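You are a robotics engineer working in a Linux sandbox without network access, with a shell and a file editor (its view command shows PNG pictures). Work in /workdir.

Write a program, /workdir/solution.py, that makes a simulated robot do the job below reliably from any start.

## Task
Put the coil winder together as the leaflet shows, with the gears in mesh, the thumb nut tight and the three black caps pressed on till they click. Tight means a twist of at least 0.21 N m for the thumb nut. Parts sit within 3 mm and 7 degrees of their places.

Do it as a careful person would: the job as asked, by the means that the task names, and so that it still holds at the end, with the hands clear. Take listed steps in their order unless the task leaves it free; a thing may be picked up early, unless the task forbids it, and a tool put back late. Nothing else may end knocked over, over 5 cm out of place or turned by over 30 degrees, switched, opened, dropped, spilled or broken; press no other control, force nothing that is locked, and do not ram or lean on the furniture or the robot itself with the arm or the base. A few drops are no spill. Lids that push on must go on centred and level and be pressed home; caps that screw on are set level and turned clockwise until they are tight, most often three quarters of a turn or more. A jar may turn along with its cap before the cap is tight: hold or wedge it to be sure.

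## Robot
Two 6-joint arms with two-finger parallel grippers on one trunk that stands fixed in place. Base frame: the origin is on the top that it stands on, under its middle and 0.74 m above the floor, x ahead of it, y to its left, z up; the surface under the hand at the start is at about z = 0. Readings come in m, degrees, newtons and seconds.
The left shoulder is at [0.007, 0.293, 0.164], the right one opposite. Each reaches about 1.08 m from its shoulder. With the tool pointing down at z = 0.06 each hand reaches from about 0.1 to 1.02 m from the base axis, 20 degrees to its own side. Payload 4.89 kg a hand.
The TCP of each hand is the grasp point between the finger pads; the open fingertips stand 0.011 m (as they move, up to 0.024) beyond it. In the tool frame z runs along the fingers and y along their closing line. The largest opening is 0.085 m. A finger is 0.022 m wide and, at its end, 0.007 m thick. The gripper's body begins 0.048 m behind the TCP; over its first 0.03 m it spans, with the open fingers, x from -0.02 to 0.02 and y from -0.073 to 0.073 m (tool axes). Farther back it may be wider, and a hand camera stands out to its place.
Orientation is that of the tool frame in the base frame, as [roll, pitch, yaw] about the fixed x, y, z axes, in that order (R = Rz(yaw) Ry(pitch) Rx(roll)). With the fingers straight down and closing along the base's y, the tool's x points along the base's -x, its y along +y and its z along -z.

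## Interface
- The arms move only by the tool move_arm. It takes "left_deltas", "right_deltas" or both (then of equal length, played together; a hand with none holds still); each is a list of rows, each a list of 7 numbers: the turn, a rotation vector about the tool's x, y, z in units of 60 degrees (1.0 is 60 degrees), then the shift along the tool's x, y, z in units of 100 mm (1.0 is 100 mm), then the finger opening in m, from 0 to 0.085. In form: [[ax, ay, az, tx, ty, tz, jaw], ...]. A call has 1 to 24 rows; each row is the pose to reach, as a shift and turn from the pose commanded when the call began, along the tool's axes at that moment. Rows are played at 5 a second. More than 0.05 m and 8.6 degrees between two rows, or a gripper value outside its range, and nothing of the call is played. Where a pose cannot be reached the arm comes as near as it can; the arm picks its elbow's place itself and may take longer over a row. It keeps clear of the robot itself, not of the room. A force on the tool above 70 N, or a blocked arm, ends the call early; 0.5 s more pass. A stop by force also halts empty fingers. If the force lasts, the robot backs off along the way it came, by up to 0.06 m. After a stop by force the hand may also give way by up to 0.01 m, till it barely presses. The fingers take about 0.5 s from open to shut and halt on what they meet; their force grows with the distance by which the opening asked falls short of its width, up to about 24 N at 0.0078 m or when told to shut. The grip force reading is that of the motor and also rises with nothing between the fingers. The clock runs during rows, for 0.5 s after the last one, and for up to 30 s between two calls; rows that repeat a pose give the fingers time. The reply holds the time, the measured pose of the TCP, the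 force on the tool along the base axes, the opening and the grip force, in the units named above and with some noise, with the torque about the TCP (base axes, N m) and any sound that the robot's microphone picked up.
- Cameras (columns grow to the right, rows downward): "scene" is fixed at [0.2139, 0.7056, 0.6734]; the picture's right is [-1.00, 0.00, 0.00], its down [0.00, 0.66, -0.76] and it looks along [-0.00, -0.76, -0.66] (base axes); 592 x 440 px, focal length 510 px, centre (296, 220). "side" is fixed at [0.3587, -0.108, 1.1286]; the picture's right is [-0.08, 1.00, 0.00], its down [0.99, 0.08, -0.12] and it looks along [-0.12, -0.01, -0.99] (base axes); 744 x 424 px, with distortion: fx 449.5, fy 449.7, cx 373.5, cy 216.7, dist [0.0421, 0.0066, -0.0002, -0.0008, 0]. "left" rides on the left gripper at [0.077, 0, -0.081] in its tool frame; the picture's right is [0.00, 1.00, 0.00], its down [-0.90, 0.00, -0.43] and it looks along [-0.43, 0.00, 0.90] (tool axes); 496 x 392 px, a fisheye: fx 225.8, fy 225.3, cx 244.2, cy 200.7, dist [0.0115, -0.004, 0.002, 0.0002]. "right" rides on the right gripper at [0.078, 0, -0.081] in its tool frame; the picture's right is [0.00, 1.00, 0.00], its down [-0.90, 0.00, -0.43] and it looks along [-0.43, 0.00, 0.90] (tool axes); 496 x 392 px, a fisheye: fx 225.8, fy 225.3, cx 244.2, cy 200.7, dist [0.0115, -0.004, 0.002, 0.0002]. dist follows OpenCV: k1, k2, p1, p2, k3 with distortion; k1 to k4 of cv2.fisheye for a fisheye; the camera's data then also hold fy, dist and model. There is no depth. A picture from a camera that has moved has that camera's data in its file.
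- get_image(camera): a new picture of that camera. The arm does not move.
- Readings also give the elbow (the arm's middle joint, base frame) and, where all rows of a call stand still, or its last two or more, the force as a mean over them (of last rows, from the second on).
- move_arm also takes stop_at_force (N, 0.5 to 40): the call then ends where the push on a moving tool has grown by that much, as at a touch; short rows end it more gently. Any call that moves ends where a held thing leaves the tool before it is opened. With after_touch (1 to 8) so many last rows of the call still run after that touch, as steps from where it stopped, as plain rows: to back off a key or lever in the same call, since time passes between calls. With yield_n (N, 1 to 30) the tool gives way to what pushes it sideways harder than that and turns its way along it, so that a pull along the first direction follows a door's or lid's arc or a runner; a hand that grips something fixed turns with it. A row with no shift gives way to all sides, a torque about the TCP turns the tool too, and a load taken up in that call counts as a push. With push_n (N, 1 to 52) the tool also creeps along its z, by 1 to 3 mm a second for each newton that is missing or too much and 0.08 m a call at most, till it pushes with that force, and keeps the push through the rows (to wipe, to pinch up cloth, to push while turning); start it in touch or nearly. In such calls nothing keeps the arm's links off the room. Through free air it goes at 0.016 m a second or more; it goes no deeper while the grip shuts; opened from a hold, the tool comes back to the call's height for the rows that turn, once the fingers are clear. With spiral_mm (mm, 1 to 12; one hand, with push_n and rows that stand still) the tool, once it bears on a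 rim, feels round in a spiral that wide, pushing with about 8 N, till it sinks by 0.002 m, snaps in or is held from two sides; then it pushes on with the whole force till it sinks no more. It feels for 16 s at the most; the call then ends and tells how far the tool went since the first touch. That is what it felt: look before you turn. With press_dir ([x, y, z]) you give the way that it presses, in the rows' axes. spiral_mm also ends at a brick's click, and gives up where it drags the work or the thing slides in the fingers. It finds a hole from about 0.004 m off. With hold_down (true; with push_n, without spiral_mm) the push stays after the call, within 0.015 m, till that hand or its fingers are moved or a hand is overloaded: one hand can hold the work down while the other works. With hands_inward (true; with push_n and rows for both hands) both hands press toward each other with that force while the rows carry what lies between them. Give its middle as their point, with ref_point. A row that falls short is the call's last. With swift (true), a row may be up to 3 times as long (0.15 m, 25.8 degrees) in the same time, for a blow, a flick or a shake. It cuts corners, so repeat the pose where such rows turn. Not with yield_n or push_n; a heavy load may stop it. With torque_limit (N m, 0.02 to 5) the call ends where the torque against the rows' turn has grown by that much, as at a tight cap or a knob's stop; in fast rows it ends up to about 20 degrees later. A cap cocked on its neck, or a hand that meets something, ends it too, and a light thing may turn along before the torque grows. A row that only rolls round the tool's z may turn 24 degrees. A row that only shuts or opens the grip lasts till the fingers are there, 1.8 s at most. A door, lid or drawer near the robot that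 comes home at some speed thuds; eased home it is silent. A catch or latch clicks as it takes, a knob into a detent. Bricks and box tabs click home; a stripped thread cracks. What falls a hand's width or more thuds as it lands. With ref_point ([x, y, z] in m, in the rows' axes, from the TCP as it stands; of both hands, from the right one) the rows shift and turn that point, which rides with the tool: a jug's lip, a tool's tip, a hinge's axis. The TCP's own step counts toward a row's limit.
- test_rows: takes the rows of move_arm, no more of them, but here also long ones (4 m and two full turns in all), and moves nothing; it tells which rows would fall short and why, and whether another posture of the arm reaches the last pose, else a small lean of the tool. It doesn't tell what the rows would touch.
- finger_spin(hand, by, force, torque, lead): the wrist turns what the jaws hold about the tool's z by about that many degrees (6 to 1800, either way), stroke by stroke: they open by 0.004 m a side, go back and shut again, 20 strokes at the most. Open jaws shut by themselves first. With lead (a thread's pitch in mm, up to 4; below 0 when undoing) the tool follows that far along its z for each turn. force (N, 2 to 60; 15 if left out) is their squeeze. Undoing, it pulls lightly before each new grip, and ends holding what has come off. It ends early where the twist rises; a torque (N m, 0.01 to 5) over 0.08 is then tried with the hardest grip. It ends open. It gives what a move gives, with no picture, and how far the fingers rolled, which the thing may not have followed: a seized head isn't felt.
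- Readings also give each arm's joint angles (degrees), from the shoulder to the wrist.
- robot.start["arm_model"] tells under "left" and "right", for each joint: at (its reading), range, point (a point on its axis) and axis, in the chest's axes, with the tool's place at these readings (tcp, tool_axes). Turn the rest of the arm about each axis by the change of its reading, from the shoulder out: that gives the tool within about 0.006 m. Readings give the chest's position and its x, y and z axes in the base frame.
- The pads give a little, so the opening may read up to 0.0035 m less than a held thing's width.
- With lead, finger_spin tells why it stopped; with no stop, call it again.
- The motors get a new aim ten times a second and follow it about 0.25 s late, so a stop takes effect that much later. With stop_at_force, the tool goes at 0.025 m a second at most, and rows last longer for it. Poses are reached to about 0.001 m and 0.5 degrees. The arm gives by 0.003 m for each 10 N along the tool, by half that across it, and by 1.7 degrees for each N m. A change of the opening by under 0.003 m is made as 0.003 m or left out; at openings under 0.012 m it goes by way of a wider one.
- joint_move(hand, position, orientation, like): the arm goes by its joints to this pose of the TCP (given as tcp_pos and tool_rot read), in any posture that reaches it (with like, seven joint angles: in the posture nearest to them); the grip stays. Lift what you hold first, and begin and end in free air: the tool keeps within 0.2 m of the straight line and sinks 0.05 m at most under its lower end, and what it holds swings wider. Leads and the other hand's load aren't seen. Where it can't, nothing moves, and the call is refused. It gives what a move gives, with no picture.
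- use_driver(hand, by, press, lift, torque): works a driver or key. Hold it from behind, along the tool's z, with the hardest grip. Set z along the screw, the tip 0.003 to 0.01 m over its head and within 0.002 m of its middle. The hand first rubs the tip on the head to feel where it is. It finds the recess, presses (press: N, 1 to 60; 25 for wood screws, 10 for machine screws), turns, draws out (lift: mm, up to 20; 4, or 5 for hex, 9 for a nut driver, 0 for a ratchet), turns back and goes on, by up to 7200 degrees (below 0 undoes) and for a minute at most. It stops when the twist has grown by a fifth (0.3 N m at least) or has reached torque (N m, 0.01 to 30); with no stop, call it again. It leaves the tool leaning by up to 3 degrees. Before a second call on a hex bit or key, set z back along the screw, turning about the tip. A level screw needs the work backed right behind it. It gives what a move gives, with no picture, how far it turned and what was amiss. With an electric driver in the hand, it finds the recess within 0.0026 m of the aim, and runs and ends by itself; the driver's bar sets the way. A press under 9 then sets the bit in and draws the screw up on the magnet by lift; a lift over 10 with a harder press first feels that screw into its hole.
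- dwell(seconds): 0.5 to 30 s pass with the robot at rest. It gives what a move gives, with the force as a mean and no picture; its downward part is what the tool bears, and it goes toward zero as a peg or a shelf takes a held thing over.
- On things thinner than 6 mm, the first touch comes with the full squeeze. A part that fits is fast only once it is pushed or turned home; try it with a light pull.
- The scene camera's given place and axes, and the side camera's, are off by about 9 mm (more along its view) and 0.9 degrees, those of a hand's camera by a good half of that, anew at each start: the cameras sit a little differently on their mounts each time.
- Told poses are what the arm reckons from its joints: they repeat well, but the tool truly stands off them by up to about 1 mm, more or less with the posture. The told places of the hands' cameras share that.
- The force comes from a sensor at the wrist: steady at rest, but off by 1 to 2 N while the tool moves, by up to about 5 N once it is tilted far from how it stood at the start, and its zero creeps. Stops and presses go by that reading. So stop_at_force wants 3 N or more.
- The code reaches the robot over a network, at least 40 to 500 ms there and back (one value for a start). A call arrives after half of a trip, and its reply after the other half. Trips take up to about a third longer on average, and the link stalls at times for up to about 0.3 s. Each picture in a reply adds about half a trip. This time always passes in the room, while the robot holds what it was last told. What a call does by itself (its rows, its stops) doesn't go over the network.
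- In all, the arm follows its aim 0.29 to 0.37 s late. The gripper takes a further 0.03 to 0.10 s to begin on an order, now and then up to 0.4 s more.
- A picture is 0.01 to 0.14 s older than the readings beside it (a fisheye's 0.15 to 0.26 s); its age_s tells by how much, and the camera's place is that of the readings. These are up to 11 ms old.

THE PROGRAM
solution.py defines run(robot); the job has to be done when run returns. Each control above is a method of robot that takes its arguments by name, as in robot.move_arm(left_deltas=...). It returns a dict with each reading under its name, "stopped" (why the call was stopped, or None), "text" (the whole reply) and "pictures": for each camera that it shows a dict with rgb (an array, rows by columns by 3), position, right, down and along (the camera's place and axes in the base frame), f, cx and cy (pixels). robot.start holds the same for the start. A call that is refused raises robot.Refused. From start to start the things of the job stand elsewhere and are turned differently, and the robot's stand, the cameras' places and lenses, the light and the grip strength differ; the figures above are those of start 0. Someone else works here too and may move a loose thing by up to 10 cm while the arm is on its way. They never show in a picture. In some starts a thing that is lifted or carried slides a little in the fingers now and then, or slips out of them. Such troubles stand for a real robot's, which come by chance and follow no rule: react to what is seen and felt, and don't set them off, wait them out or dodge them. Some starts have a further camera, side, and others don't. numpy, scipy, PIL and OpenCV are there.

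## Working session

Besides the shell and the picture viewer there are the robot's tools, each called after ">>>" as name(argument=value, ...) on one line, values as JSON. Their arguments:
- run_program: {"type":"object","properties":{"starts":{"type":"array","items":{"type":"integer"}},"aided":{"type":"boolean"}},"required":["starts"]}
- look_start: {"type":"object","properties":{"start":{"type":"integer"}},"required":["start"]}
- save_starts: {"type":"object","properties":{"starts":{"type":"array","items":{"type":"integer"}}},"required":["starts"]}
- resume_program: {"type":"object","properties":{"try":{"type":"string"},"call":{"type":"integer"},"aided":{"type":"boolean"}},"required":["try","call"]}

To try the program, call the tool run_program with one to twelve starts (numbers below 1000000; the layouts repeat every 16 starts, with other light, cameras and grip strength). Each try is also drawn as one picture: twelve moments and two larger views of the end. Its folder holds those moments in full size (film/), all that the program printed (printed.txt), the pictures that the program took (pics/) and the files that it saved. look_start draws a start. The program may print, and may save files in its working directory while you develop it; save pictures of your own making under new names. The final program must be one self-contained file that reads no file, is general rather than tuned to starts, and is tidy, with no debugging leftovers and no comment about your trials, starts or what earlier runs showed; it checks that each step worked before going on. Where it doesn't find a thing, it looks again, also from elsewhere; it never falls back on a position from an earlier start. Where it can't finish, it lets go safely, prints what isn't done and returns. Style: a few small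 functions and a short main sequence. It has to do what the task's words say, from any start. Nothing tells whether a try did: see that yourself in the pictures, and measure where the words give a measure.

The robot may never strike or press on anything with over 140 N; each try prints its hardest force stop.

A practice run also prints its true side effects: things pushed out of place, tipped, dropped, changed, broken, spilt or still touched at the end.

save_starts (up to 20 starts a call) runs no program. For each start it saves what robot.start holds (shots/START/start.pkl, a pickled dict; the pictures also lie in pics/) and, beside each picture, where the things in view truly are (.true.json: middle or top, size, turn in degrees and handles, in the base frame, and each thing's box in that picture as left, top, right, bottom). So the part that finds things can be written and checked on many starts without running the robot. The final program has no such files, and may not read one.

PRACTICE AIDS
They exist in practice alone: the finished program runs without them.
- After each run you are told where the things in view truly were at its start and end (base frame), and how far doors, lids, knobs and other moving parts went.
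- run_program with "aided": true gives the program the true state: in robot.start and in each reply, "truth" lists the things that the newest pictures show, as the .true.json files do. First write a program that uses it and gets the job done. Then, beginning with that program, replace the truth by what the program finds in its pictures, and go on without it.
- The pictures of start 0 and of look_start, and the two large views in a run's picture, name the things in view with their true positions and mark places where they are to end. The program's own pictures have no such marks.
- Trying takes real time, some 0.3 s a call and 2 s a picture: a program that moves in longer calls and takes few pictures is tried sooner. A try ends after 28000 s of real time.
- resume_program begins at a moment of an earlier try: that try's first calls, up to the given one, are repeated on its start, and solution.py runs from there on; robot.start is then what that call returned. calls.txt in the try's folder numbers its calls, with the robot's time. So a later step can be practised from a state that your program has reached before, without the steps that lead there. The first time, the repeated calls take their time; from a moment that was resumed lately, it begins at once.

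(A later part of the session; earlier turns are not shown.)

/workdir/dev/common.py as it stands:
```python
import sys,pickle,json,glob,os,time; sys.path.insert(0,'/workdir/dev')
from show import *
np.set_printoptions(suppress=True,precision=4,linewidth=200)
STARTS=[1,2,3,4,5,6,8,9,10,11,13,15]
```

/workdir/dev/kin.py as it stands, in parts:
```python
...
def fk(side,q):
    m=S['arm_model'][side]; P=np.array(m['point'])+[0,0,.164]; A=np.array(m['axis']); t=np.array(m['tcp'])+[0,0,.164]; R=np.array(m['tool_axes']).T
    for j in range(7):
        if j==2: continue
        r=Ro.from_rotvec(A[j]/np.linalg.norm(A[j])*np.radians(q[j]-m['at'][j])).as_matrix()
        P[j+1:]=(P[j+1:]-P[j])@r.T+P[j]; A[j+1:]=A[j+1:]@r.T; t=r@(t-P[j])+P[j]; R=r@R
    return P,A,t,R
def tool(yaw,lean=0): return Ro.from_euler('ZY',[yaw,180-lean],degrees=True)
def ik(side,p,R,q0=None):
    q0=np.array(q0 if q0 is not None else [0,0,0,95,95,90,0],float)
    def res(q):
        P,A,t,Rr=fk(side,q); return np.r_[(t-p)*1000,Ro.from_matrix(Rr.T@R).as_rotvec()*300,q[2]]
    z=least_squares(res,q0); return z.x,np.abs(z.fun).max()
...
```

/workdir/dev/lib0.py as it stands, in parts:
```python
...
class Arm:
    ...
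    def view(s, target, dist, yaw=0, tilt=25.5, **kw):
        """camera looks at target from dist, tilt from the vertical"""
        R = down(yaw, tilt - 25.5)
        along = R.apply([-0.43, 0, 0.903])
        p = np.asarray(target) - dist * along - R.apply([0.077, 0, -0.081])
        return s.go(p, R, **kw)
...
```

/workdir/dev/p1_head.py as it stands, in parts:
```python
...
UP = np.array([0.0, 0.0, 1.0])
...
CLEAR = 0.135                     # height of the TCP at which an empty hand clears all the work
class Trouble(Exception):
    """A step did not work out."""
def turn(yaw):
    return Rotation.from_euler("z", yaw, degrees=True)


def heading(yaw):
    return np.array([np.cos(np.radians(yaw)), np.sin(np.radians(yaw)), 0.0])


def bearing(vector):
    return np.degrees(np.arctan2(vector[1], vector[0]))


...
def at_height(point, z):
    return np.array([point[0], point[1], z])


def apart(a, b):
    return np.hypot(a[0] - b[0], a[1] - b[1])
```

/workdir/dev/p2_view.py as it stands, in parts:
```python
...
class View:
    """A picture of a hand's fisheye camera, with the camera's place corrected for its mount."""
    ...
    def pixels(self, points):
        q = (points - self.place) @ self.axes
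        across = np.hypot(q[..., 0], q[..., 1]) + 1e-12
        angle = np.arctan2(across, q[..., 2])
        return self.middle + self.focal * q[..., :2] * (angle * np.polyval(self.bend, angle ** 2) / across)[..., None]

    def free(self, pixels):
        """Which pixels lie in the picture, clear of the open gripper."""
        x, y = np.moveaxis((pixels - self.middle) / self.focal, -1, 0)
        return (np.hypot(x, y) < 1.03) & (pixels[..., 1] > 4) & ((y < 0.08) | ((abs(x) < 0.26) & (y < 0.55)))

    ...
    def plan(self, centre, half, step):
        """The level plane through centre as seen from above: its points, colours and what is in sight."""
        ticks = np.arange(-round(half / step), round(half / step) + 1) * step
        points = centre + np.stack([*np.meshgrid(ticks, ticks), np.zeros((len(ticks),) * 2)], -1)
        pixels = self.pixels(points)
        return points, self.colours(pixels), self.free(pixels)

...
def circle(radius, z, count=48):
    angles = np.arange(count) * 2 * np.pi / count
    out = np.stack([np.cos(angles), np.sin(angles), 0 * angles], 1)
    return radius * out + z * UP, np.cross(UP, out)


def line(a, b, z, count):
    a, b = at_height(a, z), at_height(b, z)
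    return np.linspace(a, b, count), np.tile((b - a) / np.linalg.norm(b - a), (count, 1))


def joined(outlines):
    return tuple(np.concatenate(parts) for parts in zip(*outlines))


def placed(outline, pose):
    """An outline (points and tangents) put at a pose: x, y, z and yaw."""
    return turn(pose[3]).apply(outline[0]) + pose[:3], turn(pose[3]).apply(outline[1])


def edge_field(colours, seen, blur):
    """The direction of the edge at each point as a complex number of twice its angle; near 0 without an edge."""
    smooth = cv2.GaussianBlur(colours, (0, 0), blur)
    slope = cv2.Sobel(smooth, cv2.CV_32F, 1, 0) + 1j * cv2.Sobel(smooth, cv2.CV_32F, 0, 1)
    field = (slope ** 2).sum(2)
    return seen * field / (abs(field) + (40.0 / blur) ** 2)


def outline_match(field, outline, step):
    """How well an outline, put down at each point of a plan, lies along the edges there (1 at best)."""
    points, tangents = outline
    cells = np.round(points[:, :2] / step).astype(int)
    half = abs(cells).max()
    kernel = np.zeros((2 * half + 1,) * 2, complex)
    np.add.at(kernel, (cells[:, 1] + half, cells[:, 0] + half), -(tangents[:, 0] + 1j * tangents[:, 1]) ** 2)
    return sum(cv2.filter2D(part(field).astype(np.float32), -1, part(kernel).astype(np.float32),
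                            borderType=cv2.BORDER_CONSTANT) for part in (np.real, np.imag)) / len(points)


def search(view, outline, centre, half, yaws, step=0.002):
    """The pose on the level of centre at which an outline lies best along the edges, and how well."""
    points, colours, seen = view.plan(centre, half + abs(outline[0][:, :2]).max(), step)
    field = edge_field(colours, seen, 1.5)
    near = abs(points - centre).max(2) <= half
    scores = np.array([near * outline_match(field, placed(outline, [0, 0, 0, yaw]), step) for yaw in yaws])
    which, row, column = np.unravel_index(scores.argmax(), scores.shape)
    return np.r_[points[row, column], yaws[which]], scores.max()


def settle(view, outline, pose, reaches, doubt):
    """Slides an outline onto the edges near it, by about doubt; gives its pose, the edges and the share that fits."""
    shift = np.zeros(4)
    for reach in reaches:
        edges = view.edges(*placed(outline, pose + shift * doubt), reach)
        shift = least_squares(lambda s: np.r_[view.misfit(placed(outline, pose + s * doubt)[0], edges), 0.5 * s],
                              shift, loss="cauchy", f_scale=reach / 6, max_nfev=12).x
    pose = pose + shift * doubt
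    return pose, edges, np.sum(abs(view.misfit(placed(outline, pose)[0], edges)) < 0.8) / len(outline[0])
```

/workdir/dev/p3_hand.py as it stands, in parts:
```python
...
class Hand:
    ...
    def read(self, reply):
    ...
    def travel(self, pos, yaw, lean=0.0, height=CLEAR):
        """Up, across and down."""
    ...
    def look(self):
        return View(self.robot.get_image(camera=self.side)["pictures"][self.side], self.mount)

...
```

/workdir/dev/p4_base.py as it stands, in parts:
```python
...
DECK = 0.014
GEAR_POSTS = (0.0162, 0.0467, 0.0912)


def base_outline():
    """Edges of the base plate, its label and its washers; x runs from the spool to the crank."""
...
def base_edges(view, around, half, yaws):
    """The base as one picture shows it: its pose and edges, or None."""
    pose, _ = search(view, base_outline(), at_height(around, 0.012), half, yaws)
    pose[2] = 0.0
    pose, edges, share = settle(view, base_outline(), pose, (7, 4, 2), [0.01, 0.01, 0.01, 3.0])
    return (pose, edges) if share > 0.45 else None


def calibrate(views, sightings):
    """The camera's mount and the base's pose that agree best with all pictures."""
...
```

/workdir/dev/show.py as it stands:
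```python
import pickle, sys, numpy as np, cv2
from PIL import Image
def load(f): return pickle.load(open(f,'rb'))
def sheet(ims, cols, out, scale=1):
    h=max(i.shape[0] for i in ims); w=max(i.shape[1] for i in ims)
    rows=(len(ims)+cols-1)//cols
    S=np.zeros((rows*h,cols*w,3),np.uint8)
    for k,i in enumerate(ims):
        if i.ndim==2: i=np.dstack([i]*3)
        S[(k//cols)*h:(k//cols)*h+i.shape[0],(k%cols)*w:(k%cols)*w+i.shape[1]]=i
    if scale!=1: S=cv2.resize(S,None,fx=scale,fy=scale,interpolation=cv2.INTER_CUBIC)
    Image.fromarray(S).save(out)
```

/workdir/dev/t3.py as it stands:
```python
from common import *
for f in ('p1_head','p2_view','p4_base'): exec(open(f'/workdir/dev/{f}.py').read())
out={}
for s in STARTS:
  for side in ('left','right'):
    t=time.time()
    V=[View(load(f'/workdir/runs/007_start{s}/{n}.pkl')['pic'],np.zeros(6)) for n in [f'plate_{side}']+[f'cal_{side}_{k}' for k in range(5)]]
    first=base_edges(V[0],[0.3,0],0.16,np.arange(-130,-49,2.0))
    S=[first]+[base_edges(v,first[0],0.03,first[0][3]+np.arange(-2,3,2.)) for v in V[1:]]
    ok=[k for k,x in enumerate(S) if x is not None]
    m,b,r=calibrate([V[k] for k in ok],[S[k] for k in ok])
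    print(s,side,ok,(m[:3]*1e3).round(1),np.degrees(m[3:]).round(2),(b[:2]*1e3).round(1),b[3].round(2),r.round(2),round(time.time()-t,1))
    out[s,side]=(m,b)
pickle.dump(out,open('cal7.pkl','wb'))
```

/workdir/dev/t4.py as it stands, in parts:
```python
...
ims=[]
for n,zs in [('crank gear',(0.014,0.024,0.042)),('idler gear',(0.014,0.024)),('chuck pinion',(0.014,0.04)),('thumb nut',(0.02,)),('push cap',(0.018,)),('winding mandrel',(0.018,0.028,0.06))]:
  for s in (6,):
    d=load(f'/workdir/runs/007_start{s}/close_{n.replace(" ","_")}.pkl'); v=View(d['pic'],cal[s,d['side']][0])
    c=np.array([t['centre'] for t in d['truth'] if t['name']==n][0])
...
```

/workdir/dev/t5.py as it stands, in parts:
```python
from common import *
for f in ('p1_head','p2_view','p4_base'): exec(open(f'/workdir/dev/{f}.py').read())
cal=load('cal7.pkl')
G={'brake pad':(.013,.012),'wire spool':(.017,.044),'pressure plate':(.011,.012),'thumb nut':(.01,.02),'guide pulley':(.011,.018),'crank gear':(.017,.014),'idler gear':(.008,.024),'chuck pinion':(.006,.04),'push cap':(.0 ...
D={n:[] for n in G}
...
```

```bash
cd /workdir/dev; cat > p5_parts.py <<'E'


# ---------------------------------------------------------------- the parts

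TRAY = 0.004
PAINTS = {
    "red": lambda r, g, b: r > 1.9 * g,
    "yellow": lambda r, g, b: (r > 0.95 * g) & (r < 1.6 * g) & (b < 0.88 * g) & (r > 80),
    "pink": lambda r, g, b: (r > 0.97 * g) & (r < 1.6 * g) & (b > 0.92 * g) & (b < 1.2 * g) & (r > 150),
    "white": lambda r, g, b: (abs(r - g) < 0.11 * g) & (abs(b - g) < 0.13 * g) & (g > 130),
    "black": lambda r, g, b: (r + b > 1.89 * g) & (r < 1.25 * g) & (b < 130),
    "blue": lambda r, g, b: (r < 0.85 * g) & (b > 1.28 * g),
}


@dataclass
class Part:
    name: str
    paint: str
    radius: float                 # of the face that shows from above
    face: float                   # height of that face above the part's foot
    rims: tuple                   # its sharp edges
    width: float                  # where the fingers take it
    tips: float                   # height of the fingertips above its foot
    lobes: tuple = None           # number, radius and height of its teeth or corners


def rims(*circles):
    return joined([circle(radius, z, round(radius * 2000) + 12) for radius, z in circles])


def square(half, z):
    corners = half * np.array([(1, 1), (-1, 1), (-1, -1), (1, -1), (1, 1)])
    return joined([line(0.9 * a + 0.1 * b, 0.1 * a + 0.9 * b, z, 14) for a, b in zip(corners, corners[1:])])


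HUB = rims((0.0097, 0.02), (0.0043, 0.02))
PAD = Part("brake pad", "red", 0.02, 0.008, rims((0.0198, 0.008), (0.0047, 0.008)), 0.04, 0.0015)
SPOOL = Part("spool", "black", 0.027, 0.04, rims((0.0267, 0.04), (0.005, 0.04)), 0.054, 0.022)
PLATE = Part("pressure plate", "yellow", 0.016, 0.008, rims((0.0156, 0.008), (0.0047, 0.008)), 0.032, 0.0015)
NUT = Part("thumb nut", "white", 0.015, 0.016, rims((0.0147, 0.016), (0.0045, 0.016)), 0.03, 0.004)
PULLEY = Part("guide pulley", "pink", 0.017, 0.014, rims((0.0171, 0.014), (0.0044, 0.014)), 0.034, 0.0015)
PINION = Part("chuck pinion", "yellow", 0.008, 0.036, rims((0.008, 0.036), (0.0034, 0.036)), 0.016, 0.018,
              (12, 0.012, 0.01))
IDLER = Part("idler gear", "white", 0.018, 0.012, HUB, 0.02, 0.0115, (18, 0.018, 0.01))
CRANK = Part("crank gear", "yellow", 0.026, 0.012, HUB, 0.056, 0.002, (26, 0.026, 0.01))
CAP = Part("cap", "black", 0.0085, 0.014, rims((0.0085, 0.0135)), 0.017, 0.003)
MANDREL = Part("mandrel", "black", 0.024, 0.018, square(0.0238, 0.018), 0.004, 0.032, (4, 0.029, 0.018))


def painted(colours, paint):
    return PAINTS[paint](*np.moveaxis(colours, -1, 0))


def ring(view, centre, radius, z):
    return view.colours(view.pixels(circle(radius, z, 360)[0] + centre[:3]))


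def phase(view, part, foot):
    """The bearing of one of the part's teeth, or of a side of a dark square."""
    if not part.lobes:
        return 0.0
    count, radius, z = part.lobes
    return -np.degrees(np.angle(np.fft.fft(ring(view, foot, radius, z)[:, 0])[count])) / count


def patches(view, part, centre, half, step):
    """Where a patch of the part's size and colour lies near centre, and how well it stands out."""
    points, colours, seen = view.plan(centre + part.face * UP, half + 0.05, step)
    ticks = np.arange(-round(0.05 / step), round(0.05 / step) + 1) * step
    out = np.hypot(*np.meshgrid(ticks, ticks))
    inside = (out < part.radius) & (out >= (0.0 if part is CAP else 0.004))
    around = abs(out - 1.2 * part.radius - 0.007) < 0.004
    score = cv2.filter2D((painted(colours, part.paint) & seen).astype(np.float32), -1,
                         inside / inside.sum() - around / around.sum())
    score *= seen & (abs(points - centre)[..., :2].max(2) <= half)
    for _ in range(12):
        best = np.unravel_index(score.argmax(), score.shape)
        if score[best] < 0.35:
            return
        yield at_height(points[best], centre[2]), score[best]
        score[np.linalg.norm(points - points[best], axis=2) < 1.8 * part.radius] = 0.0


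def measure(view, part, foot, doubt):
    """The pose of a part that stands near foot, and the share of its edges that is found there."""
    pose, _, share = settle(view, part.rims, np.r_[foot, phase(view, part, foot)], (4, 2.5, 2), [*doubt, 2.0])
    return np.r_[pose[:3], phase(view, part, pose)], share


def loose(view, part, centre, half, step):
    """Likely places of a loose part near centre, each with its merit (1 at best), the likeliest first."""
    found = []
    for foot, stands_out in patches(view, part, at_height(centre, TRAY), half, step):
        in_tray = painted(ring(view, foot, 1.2 * part.radius + 0.008, 0.0), "blue").mean() > 0.4
        pose, share = measure(view, part, at_height(foot, TRAY * in_tray), (0.004, 0.004, 0.0001))
        found.append((pose, share * stands_out))
    return sorted(found, key=lambda sight: -sight[1])
E
cat > t6.py <<'E'
from common import *
for f in ('p1_head','p2_view','p4_base','p5_parts'): exec(open(f'/workdir/dev/{f}.py').read())
cal=load('cal7.pkl')
N={'brake pad':PAD,'wire spool':SPOOL,'pressure plate':PLATE,'thumb nut':NUT,'guide pulley':PULLEY,'crank gear':CRANK,'idler gear':IDLER,'chuck pinion':PINION,'push cap':CAP,'winding mandrel':MANDREL}
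for k,(n,p) in enumerate(N.items()):
  side='left' if k<5 else 'right'; row=[]; t0=time.time()
  for s in STARTS:
    d=load(f'/workdir/runs/007_start{s}/survey_{side}.pkl'); v=View(d['pic'],cal[s,side][0])
    T=[t['centre'] for t in d['truth'] if t['name']==n]
    B=loose(v,p,v.place,0.3,0.002)[:4 if p is CAP else 3]
    row.append(' '.join(('+' if T and min(apart(b,t) for t in T)<0.008 else '-' if not any(apart(b,t['centre'])<0.03 for t in d['truth']) else 'o')+'%d'%(sc*100) for b,sc in B))
  print(n,' | '.join(row),round((time.time()-t0)/12,2))
for k,(n,p) in enumerate(N.items()):
  side='left' if k<5 else 'right'; row=[]
  for s in STARTS:
    f=f'/workdir/runs/007_start{s}/close_{n.replace(" ","_")}.pkl'
    if not os.path.exists(f): continue
    d=load(f); v=View(d['pic'],cal[s,side][0])
    c=np.array([t['centre'] for t in d['truth'] if t['name']==n][0]); z=0 if p is MANDREL else TRAY
    B=loose(v,p,c+[0.004,-0.003,0],0.015,0.001)
    if not B: print('none',n,s); continue
    q=B[0][0]
    q2,sh2=measure(v,p,q[:3],[.004,.004,.01])
    row.append(np.r_[(q[:2]-c[:2])*1e3,(q2[2]-z)*1e3,q[2]*1e3,B[0][1],sh2])
  row=np.array(row); print(f'{n:16}','mean',row.mean(0).round(2),'sd',row.std(0)[:4].round(2),'min',row.min(0)[4:].round(2))
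E
python t6.py
```

```text
brake pad +81 +67 | +73 +72 | +77 +67 | +85 +67 | +74 +72 | +81 +73 | +88 +72 | +77 +67 | +80 +70 | +85 +67 | +83 +73 | +80 +64 0.07
wire spool +70 -27 | +70 | +63 -26 | +35 | +65 | +62 -35 | +69 -12 | +61 o27 | +72 | +70 -24 -20 | +66 | +67 -9 0.07
pressure plate +90 | +86 -25 -14 | +92 | +48 -23 | +51 -15 -15 | +45 -22 -15 | +91 | +90 | +84 -14 | +78 | +90 | +93 0.07
thumb nut +90 -20 -17 | +86 o27 -18 | +88 -30 -24 | +85 o32 -26 | +92 o37 o23 | +88 o46 -24 | +72 -27 -22 | +88 -18 -11 | +92 o31 -19 | +83 -29 -23 | +76 -20 -20 | +95 o33 -24 0.19
guide pulley +86 -29 o16 | +97 o18 -11 | +85 -25 -25 | +94 o37 -18 | +99 o20 -17 | +98 -37 -20 | +88 -37 -25 | +90 o18 -13 | +95 o21 -20 | +92 -25 o18 | +84 o17 -14 | +99 -28 o26 0.18
crank gear +56 | +58 | +51 | +73 | +29 | +69 | +54 | +30 | +57 | +46 | +65 | +68 0.06
idler gear +68 -21 -14 | +55 -19 -14 | +60 -18 -15 | +66 -19 -17 | +49 -32 -16 | +72 -20 -11 | +66 -14 -13 | +52 -23 -20 | -19 -18 -17 | +44 -22 -17 | +45 -20 -20 | +56 -18 -17 0.17
chuck pinion +91 -46 -27 | +37 -36 o31 | +92 -33 -33 | +85 -28 -23 | +81 -54 -34 | +42 -31 o24 | +48 -32 -28 | -51 +35 o25 | -25 o22 -17 | +89 -29 -22 | +90 -21 o18 | +85 o22 -18 0.21
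push cap +91 +91 +90 o41 | +77 +68 +67 o43 | +85 +81 +77 -45 | +80 +76 +69 o39 | +81 +67 +66 -51 | +85 +80 +67 -47 | +85 +85 +81 o37 | +65 +63 +63 o44 | +59 +55 +50 -47 | +71 +65 +64 o39 | +73 +67 +65 -45 | +73 +70 +70 o32 0.23
winding mandrel +90 -24 -21 | +69 -24 | o51 -11 | +90 | +80 | o69 -17 -6 | o70 -23 -18 | -36 | +84 -4 | o67 -25 | o53 | o58 0.07
brake pad        mean [-0.27  0.2  -0.11  4.23  0.85  0.94] sd [0.82 1.2  1.23 0.6 ] min [0.71 0.89]
wire spool       mean [-0.52  0.27 -0.02  4.02  0.78  0.82] sd [0.82 1.21 0.32 0.26] min [0.72 0.76]
pressure plate   mean [-0.66  0.39 -0.15  3.97  0.85  0.93] sd [0.79 1.19 0.46 0.1 ] min [0.77 0.83]
thumb nut        mean [-0.46  0.32 -0.39  4.03  0.84  0.99] sd [0.88 1.15 0.52 0.12] min [0.79 0.95]
guide pulley     mean [-0.49  0.25  0.06  4.    0.93  0.99] sd [0.95 1.17 0.59 0.02] min [0.87 0.96]
crank gear       mean [ 0.1  -0.05 -0.82  4.    0.79  0.96] sd [0.43 0.63 1.21 0.  ] min [0.69 0.85]
idler gear       mean [ 0.39 -0.42  0.15  4.    0.77  0.96] sd [0.72 0.55 1.77 0.01] min [0.66 0.88]
chuck pinion     mean [ 0.37 -0.26  0.3   4.    0.94  0.97] sd [0.23 0.74 0.64 0.  ] min [0.84 0.91]
push cap         mean [-0.16 -0.57  0.78  4.    0.85  0.91] sd [0.49 0.55 1.21 0.  ] min [0.71 0.72]
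winding mandrel  mean [-1.55 -1.09  4.28 -0.    0.63  0.35] sd [1.74 1.54 2.71 0.01] min [0.24 0.12]
```

```bash
cd /workdir/dev; python - <<'E'
s=open('p5_parts.py').read()
s=s.replace('''    """The bearing of one of the part's teeth, or of a side of a dark square."""''','''    """The bearing of one of the part's teeth or corners."""''')
s=s.replace('''    return -np.degrees(np.angle(np.fft.fft(ring(view, foot, radius, z)[:, 0])[count])) / count''','''    within, across, beyond = (ring(view, foot, share * radius, z) for share in (0.78, 1.0, 1.3))
    return -np.degrees(np.angle(np.fft.fft(across @ np.median(within - beyond, 0))[count])) / count''')
s=s.replace("corners = half * np.array([(1, 1), (-1, 1), (-1, -1), (1, -1), (1, 1)])","corners = [half * np.sqrt(2) * heading(yaw) for yaw in range(0, 361, 90)]")
open('p5_parts.py','w').write(s)
E
python t6.py | grep mandrel; cat > t7.py <<'E'
from common import *
for f in ('p1_head','p2_view','p4_base','p5_parts'): exec(open(f'/workdir/dev/{f}.py').read())
cal=load('cal7.pkl'); ims=[]
for n,p,f in [('winding mandrel',MANDREL,'survey_right'),('winding mandrel',MANDREL,'close_winding_mandrel'),('chuck pinion',PINION,'survey_right')]:
  for s in STARTS:
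    d=load(f'/workdir/runs/007_start{s}/{f}.pkl'); v=View(d['pic'],cal[s,'right'][0])
    T=[t['centre'] for t in d['truth'] if t['name']==n]
    c=at_height(T[0],p.face) if T else np.array([.4,0,0])
    P,C,F=v.plan(c,0.05,0.00066)
    ims.append(np.vstack([np.clip(C*(1.7 if p is MANDREL else 1),0,255).astype(np.uint8),np.dstack([painted(C,p.paint)*255,F*100,F*100]).astype(np.uint8)]))
sheet(ims,12,'/workdir/v/a.png')
E
python t7.py
```

```text
winding mandrel +90 -14 -10 | +69 -26 | o51 -12 | +90 | +77 | o69 -16 -5 | o70 -22 -14 | -33 | +84 -2 | o67 -26 | o53 | o59 0.07
winding mandrel  mean [-0.91 -0.94  0.95 -0.01  0.68  0.72] sd [1.34 1.7  2.07 0.01] min [0.26 0.32]
```

View /workdir/v/a.png

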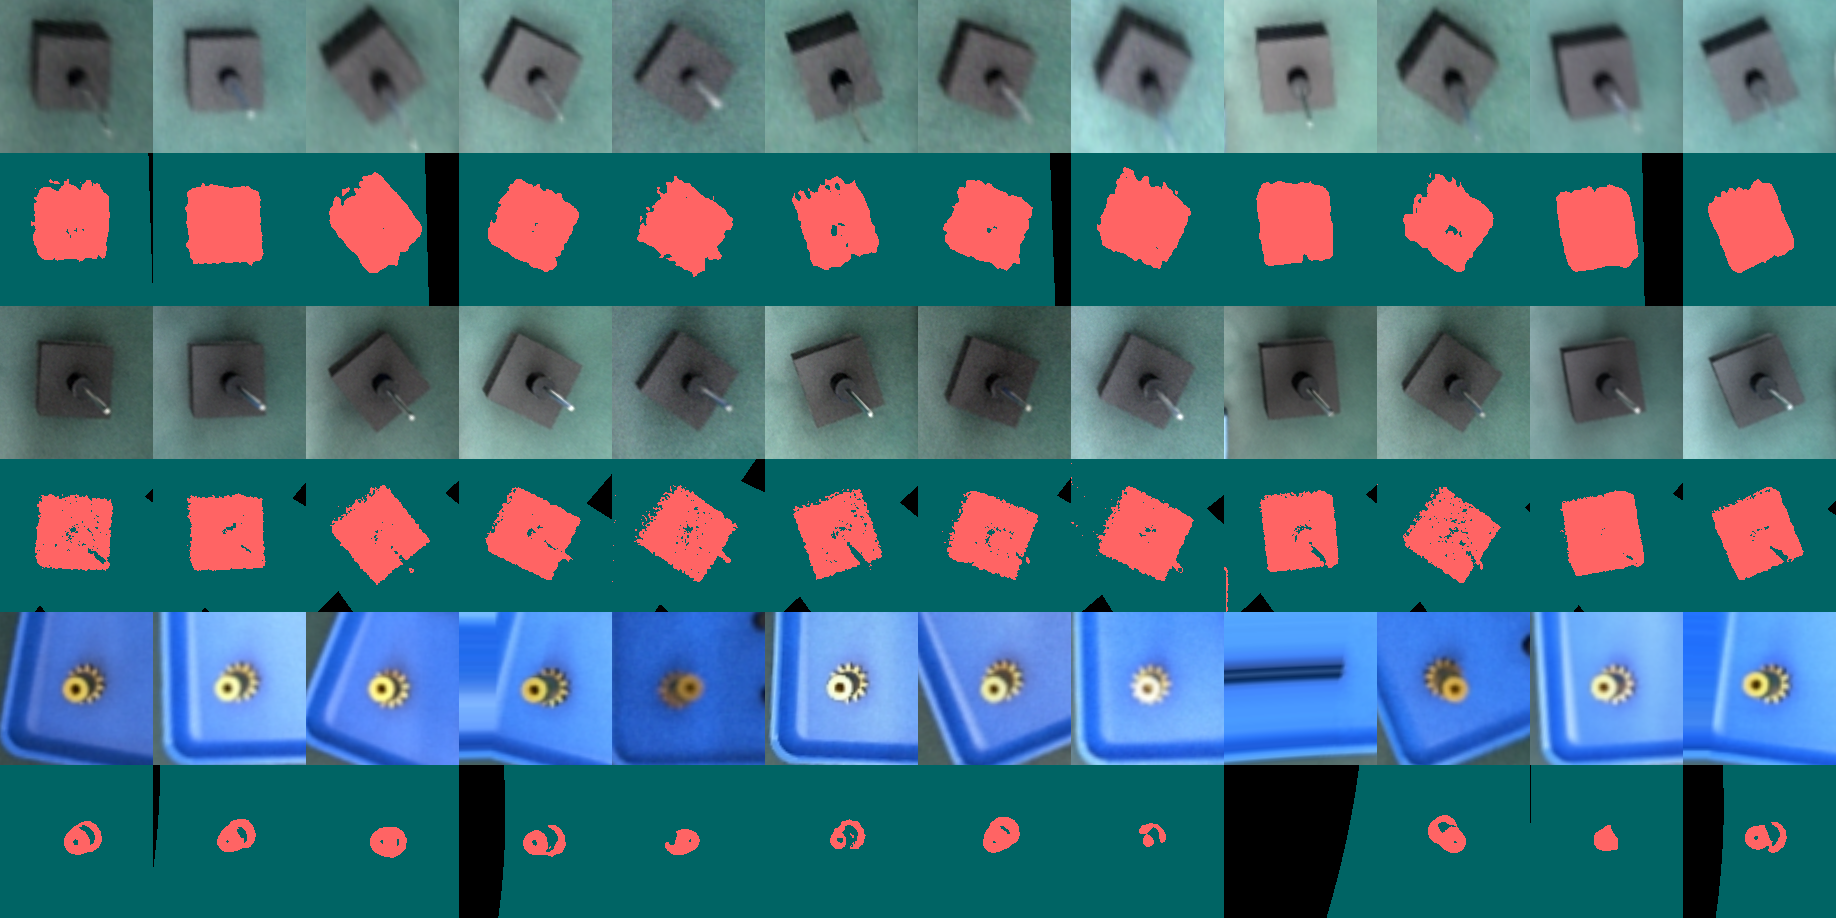

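```bash
cd /workdir/dev; cat > t8.py <<'E'
from common import *
for f in ('p1_head','p2_view','p4_base'): exec(open(f'/workdir/dev/{f}.py').read())
cal=load('cal7.pkl')
spots=[(-0.0975,0,0.088),(-0.0975,0,0.014),(-0.036,-0.022,0.059),(-0.036,-0.022,0.035),(0.0162,0,0.030),(0.0467,0,0.046),(0.0912,0,0.046),(0.0162,0,0.016),(0.0467,0,0.016),(0.0912,0,0.016)]
acc=np.zeros((3,len(spots),161,161,3)); cnt=np.zeros((3,len(spots)))
t=np.arange(-80,81)*0.000125
G=np.stack([*np.meshgrid(t,t),np.zeros((161,161))],-1)
for s in STARTS:
  for side in ('left','right'):
    m,b=cal[s,side]
    for j,k in enumerate((0,2,4)):
        v=View(load(f'/workdir/runs/007_start{s}/cal_{side}_{k}.pkl')['pic'],m)
        for i,sp in enumerate(spots):
            P=turn(b[3]).apply((G+sp).reshape(-1,3)).reshape(G.shape)+b[:3]
            px=v.pixels(P)
            if v.free(px[80,80]): acc[j,i]+=v.colours(px); cnt[j,i]+=1
ims=[]
for j in range(3):
  for i in range(len(spots)):
    im=(acc[j,i]/max(cnt[j,i],1)).astype(np.uint8).copy()
    im[80,::4]=(255,0,0); im[::4,80]=(255,0,0)
    for a in np.arange(0,360,15): im[int(round(80+32*np.sin(np.radians(a)))),int(round(80+32*np.cos(np.radians(a))))]=(255,0,0)
    ims.append(im)
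sheet(ims,10,'/workdir/v/a.png',1.2); print(cnt)
E
python t8.py
```

```text
[[14. 23. 24. 24. 23. 23. 23. 24. 24. 24.]
 [20. 24. 24. 24. 24. 24. 24. 24. 24. 24.]
 [12. 24. 20. 20. 24. 24. 23. 24. 24. 23.]]
```

View /workdir/v/a.png

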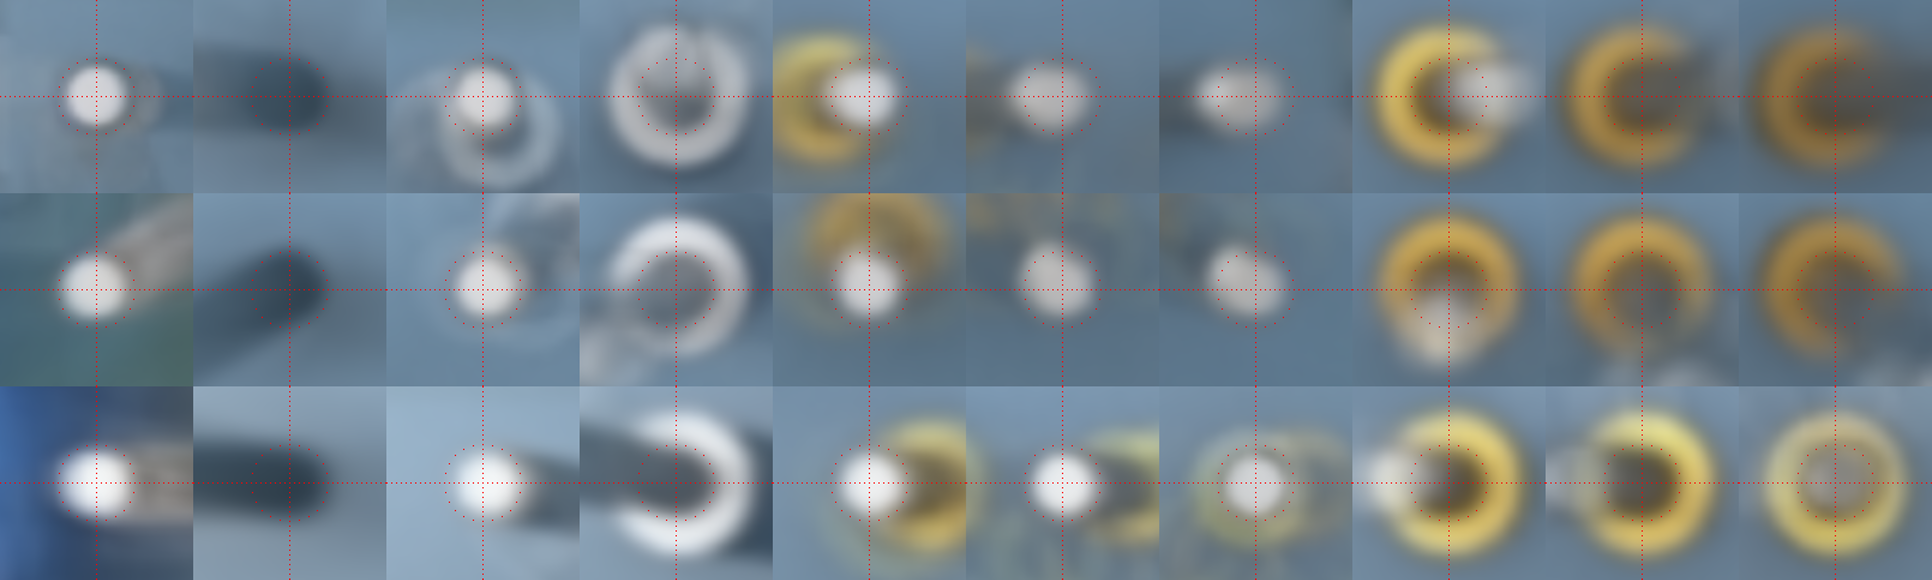

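```bash
cd /workdir/dev; cat > t9.py <<'E'
from common import *
import kin
for f in ('p1_head','p2_view','p3_hand'): exec(open(f'/workdir/dev/{f}.py').read())
def elbow_out(root,outward,pos,yaw,lean):
    wrist=pos-0.242*tool(yaw,lean).apply(UP)-root
    r=np.hypot(*wrist[:2]); swing=np.arcsin(min(0.134/r,1)); 
    along=r*np.cos(swing)-0.1*np.cos(np.radians(lean)); up=wrist[2]-0.164-0.09*np.sin(np.radians(lean))
    d=np.hypot(along,up); rise=np.arctan2(up,along)+np.arccos((0.425**2+d*d-0.392**2)/(2*0.425*d))
    return r, 0.425*np.cos(rise)*np.sin(np.arctan2(wrist[1],wrist[0])+outward*swing)*outward-0.007
root=np.array([0.06,-0.42,0])
for p,y,l in [((0.2328,-0.2043,0.1332),52.1,0),((0.138,-0.274,0.09),62,-30),((0.2,-0.2,0.12),57,-20)]:
    r,e=elbow_out(root,-1,np.array(p),y,-l if False else l)
    q,err=kin.ik('right',np.array(p),tool(y,l).as_matrix(),[20,0,0,140,120,90,0]); print(r,-0.42-e,kin.fk('right',q)[0][3],q.round(0),err.round(2))
cal=load('cal7.pkl')
for s in range(16):
    T={}
    for f in glob.glob(f'/workdir/shots/{s}/pics/*.true.json'):
        j=json.load(open(f)); j=j if isinstance(j,list) else j.get('things',j)
        for t in j: T[(t['name'],tuple(t['centre']))]=t
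    py=cal[s,'left'][1][1] if (s,'left') in cal else {0:-0.07}.get(s,0.03)
    row=[]
    for (n,c) in T:
        if n in('crank gear','idler gear','chuck pinion','push cap'):
            res=[]
            for lim,z in ((0.055,0.135),(0.055,0.105),(0.61-py-0.42-0.055,0.135)):
                y=bearing(np.array(c)-root)
                for l in range(0,50,2):
                    r,e=elbow_out(root,-1,at_height(c,z),y,-l)
                    if r>0.255 and e<lim: break
                res.append(l)
            if any(res): row.append(f'{n[:5]}{res}')
    print(s,round(py,2),' '.join(row))
E
python t9.py
```

```text
0.27638076995333805 -0.49618653249822753 [-0.1455 -0.4967  0.5281] [ 22. -31.   0. 144. 113.  90. -30.] 0.0
0.28652931712136914 -0.5043584702302892 [-0.0822 -0.5077  0.5548] [ 34. -23.  -0. 145.  95. 104. -25.] 0.0
0.34353429501109917 -0.4798861889790987 [-0.0429 -0.4821  0.5717] [ 34. -16.  -0. 136. 101.  98. -21.] 0.0
0 -0.07 chuck[24, 24, 24] idler[22, 22, 22] push [6, 6, 6] push [10, 10, 10]
1 0.03 chuck[2, 2, 2] idler[10, 10, 10]
2 -0.02 chuck[2, 2, 2] idler[14, 14, 14]
3 0.03 chuck[6, 6, 6] idler[6, 6, 6]
4 0.03 chuck[20, 10, 10] idler[16, 16, 16]
5 -0.07 
6 -0.02 idler[8, 8, 8]
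7 0.03 chuck[18, 14, 0] idler[12, 12, 12]
8 0.03 chuck[10, 0, 0] idler[14, 14, 14]
9 0.03 
10 0.08 chuck[32, 28, 32] idler[46, 42, 46] push [20, 16, 20] push [28, 24, 28]
11 0.03 
12 0.03 chuck[12, 12, 12] idler[8, 8, 8]
13 0.03 chuck[6, 6, 6] idler[18, 18, 18]
14 0.03 chuck[6, 6, 6] idler[8, 8, 8]
15 0.03 chuck[12, 12, 12] idler[20, 20, 20] push [4, 4, 4]
```

```bash
cd /workdir/dev; python - <<'E'
s=open('p2_view.py').read()
a=s.index('def search('); b=s.index('def settle(')
s=s[:a]+'''def search(view, outline, foot, half, yaws, step):
    """The pose near foot at which an outline lies best along the edges of a picture."""
    level = foot + np.median(outline[0][:, 2]) * UP
    points, colours, seen = view.plan(level, half + 1.5 * abs(outline[0][:, :2]).max(), step)
    field = edge_field(colours, seen, 1.5)
    near = abs(points - level).max(2) <= half
    scores = []
    for yaw in yaws:
        marks, tangents = placed(outline, np.r_[foot, yaw])
        rays = marks - view.place
        marks = view.place + rays * (level[2] - view.place[2]) / rays[:, 2:]
        scores.append(np.where(near, outline_match(field, (marks - level, tangents), step), -1.0))
    which, row, column = np.unravel_index(np.argmax(scores), np.shape(scores))
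    return np.r_[points[row, column, :2], foot[2], yaws[which]]


'''+s[b:]
s=s.replace("half = abs(cells).max()\n","half = abs(cells).max()\n")
open('p2_view.py','w').write(s)

s=open('p4_base.py').read()
s=s.replace('''    pose, _ = search(view, base_outline(), at_height(around, 0.012), half, yaws)
    pose[2] = 0.0
''','''    pose = search(view, base_outline(), at_height(around, 0.0), half, yaws, 0.002)
''').replace("share > 0.45","share > 0.35")
s=s.replace('GEAR_POSTS = (0.0162, 0.0467, 0.0912)\n','')
s+='''

def find_base(hand):
    """Finds the base, and from pictures of it how this hand's camera sits on its mount."""
    for x, y in ((0.38, 0.0), (0.38, 0.12), (0.38, -0.12)):
        hand.travel(np.array([x, y, 0.28]), 0.0)
        views = [hand.look()]
        sightings = [base_edges(views[0], (x - 0.08, y), 0.16, np.arange(-130.0, -49.0, 2.0))]
        if sightings[0] is None:
            continue
        rough = sightings[0][0]
        near, far = -0.095 * hand.outward, 0.03 * hand.outward
        for along, yaw in ((far, -90), (near, -90), (near, 0), (far, 0), (far, 90), (near, 90)):
            hand.travel(rough[:3] + turn(rough[3]).apply([along, 0.03 * (yaw == 0), CLEAR]), yaw)
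            view = hand.look()
            sighting = base_edges(view, rough, 0.03, rough[3] + np.array([-2.0, 0.0, 2.0]))
            if sighting:
                views.append(view)
                sightings.append(sighting)
        mount, base, misfit = calibrate(views, sightings)
        if len(views) >= 5 and misfit < 0.5:
            hand.mount, hand.base = mount, base
            return
    raise Trouble("the base was not found")
'''
open('p4_base.py','w').write(s)

s=open('p5_parts.py').read()
s=s.replace('''    "pink":''','''    "brass": lambda r, g, b: (r > 0.95 * g) & (r < 1.6 * g) & ((b < 0.88 * g) | (g > 215)) & (r > 80),
    "pink":''')
s=s.replace('''    "blue": lambda r, g, b: (r < 0.85 * g) & (b > 1.28 * g),
''','''    "blue": lambda r, g, b: (r < 0.85 * g) & (b > 1.28 * g),
    "ground": lambda r, g, b: r < 0.9 * g,
''')
s=s.replace('Part("chuck pinion", "yellow"','Part("chuck pinion", "brass"')
s=s.replace('''    lobes: tuple = None           # number, radius and height of its teeth or corners
''','''    lobes: tuple = None           # number, radius and height of its teeth or corners
    skirt: tuple = None           # edges at its foot, which show only from their own side
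''')
s=s.replace("0.017, 0.003)","0.017, 0.003, skirt=rims((0.0085, 0.0)))").replace("0.004, 0.032, (4, 0.029, 0.018))","0.004, 0.032,\n               (4, 0.029, 0.018), square(0.0238, 0.0))")
a=s.index('def measure('); 
s=s[:a]+'''def outline_of(view, part, pose):
    """The edges of a part that show in this view."""
    if part.skirt is None:
        return part.rims
    points, tangents = placed(part.skirt, pose)
    sight = (view.place - points) / np.linalg.norm(view.place - points, axis=1)[:, None]
    facing = (np.cross(tangents, UP) * sight).sum(1) > 0.1
    return joined([part.rims, (part.skirt[0][facing], part.skirt[1][facing])])


def measure(view, part, foot, reach, doubt):
    """The pose of a part that stands within reach of foot, and the share of its edges that is found there."""
    yaw = phase(view, part, foot)
    outline = outline_of(view, part, np.r_[foot, yaw])
    pose = search(view, outline, foot, reach, yaw + np.array([0, -5, 5] if part is MANDREL else [0]), 0.0007)
    pose, _, share = settle(view, outline, pose, (2.5, 2, 1.5), [*doubt, 2.0])
    return np.r_[pose[:3], phase(view, part, pose)], share


def loose(view, part, centre, half, step):
    """Likely places of a loose part near centre, each with its merit (1 at best), the likeliest first."""
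    found = []
    for foot, stands_out in patches(view, part, at_height(centre, TRAY), half, step):
        if painted(ring(view, foot, part.radius + 0.03, 0.0), "ground").mean() < 0.55:
            continue
        in_tray = painted(ring(view, foot, 1.2 * part.radius + 0.008, 0.0), "blue").mean() > 0.4
        pose, share = measure(view, part, at_height(foot, TRAY * in_tray), 0.009, (0.004, 0.004, 0.00001))
        found.append((pose, share * stands_out))
    return sorted(found, key=lambda sight: -sight[1])
'''
open('p5_parts.py','w').write(s)
s=open('t6.py').read().replace("measure(v,p,q[:3],[.004,.004,.01])","measure(v,p,q[:3],0.001,[.004,.004,.01])")
open('t6.py','w').write(s)
E
python t3.py | head -3; python t6.py
```

```text
1 left [0, 1, 2, 3, 4, 5] [-2.3  1.8  2.7] [-0.57 -0.24  0.24] [326.3  31.4] -90.79 0.2 0.8
1 right [0, 1, 2, 3, 4, 5] [  0.    1.3 -10.2] [-0.45  0.25 -0.06] [326.6  29.9] -90.13 0.19 0.8
2 left [0, 1, 2, 3, 4, 5] [ 7.1 -4.3  5.8] [0.2  0.04 0.18] [277.8 -19.7] -90.26 0.19 0.8
brake pad +81 +66 | +74 +72 | +77 +67 | +85 +68 | +74 +71 | +81 +71 | +88 +72 | +77 +67 | +78 +70 | +85 +66 | +82 +74 | +78 +63 0.08
wire spool +71 o47 | +70 | +65 o42 | +71 | +65 | +64 o34 | +69 -14 | +67 o37 | +73 | +70 o34 | +67 | +71 -14 0.08
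pressure plate +90 | +86 -16 | +92 | +48 | +50 -14 -14 | +45 -26 | +91 | +90 | +84 | +78 | +90 | +93 0.07
thumb nut +90 -21 -20 | +86 -32 o27 | +88 -32 -25 | +82 o32 -27 | +92 o36 -27 | +88 o45 -29 | +72 -28 -26 | +88 -23 -14 | +92 o31 -24 | +83 -29 -22 | +76 -25 -17 | +95 o32 -23 0.15
guide pulley +86 -30 o19 | +97 o18 -17 | +85 -26 o17 | +94 o37 -17 | +97 o21 -19 | +98 -36 -19 | +88 -23 -21 | +90 o18 -16 | +95 o21 -20 | +92 -27 o18 | +84 -22 o17 | +97 -29 o27 0.12
crank gear +79 | +73 | +77 | +89 | +37 | +88 | +65 | +79 | +73 | +48 | +84 | +83 0.05
idler gear +72 -21 -20 | +67 -19 -18 | +78 -22 -18 | +74 -20 -17 | +61 -32 -19 | +80 -21 -11 | +71 -20 -16 | +66 -28 -22 | -28 -26 -21 | +64 -21 -14 | +50 -36 -23 | +67 -19 -14 0.13
chuck pinion +91 -50 -41 | +83 -49 -41 | +94 -52 -45 | +85 -42 -35 | +83 -70 -53 | +78 -47 -37 | +85 -41 -40 | +68 -40 -34 | -37 -35 -29 | +89 -44 -43 | +93 -33 o29 | +89 -40 -35 0.24
push cap +90 +84 +65 o36 | +67 +62 +60 o31 | +81 +77 +67 o34 | +80 +70 +70 o34 | +53 +49 -46 +45 | +85 +80 +69 -37 | +85 +81 +70 o31 | +59 +55 +52 o43 | +67 +66 +61 -25 | +56 +48 +47 o36 | +73 +67 +65 o31 | +73 +70 +66 o29 0.19
winding mandrel +94 -11 -6 | +95 | o46 | +95 | +81 | +87 | +92 |  | +87 | +90 | +93 | +90 0.07
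brake pad        mean [-0.41  0.25 -0.13  3.67  0.82  0.94] sd [0.76 1.18 1.2  1.11] min [0.58 0.89]
wire spool       mean [-0.44  0.35 -0.03  3.67  0.76  0.82] sd [0.87 1.23 0.33 1.11] min [0.42 0.76]
pressure plate   mean [-0.63  0.34 -0.18  3.67  0.84  0.92] sd [0.79 1.21 0.46 1.11] min [0.62 0.83]
thumb nut        mean [-0.43  0.31 -0.4   3.67  0.83  0.99] sd [0.87 1.15 0.53 1.11] min [0.7  0.97]
guide pulley     mean [-0.5   0.25  0.07  4.    0.93  0.99] sd [0.95 1.17 0.58 0.  ] min [0.87 0.96]
crank gear       mean [ 0.1  -0.05 -0.91  4.    0.78  0.95] sd [0.44 0.63 1.24 0.  ] min [0.68 0.85]
idler gear       mean [ 0.4  -0.42  0.13  4.    0.76  0.95] sd [0.72 0.55 1.83 0.  ] min [0.66 0.83]
chuck pinion     mean [ 0.37 -0.26  0.33  4.    0.95  0.98] sd [0.23 0.73 0.68 0.  ] min [0.85 0.94]
push cap         mean [-0.11 -0.53 -2.27  4.    0.78  0.84] sd [0.5  0.54 2.63 0.  ] min [0.64 0.72]
winding mandrel  mean [-0.26 -0.07 -0.36 -0.    0.74  0.75] sd [0.71 0.48 0.6  0.  ] min [0.54 0.3 ]
```

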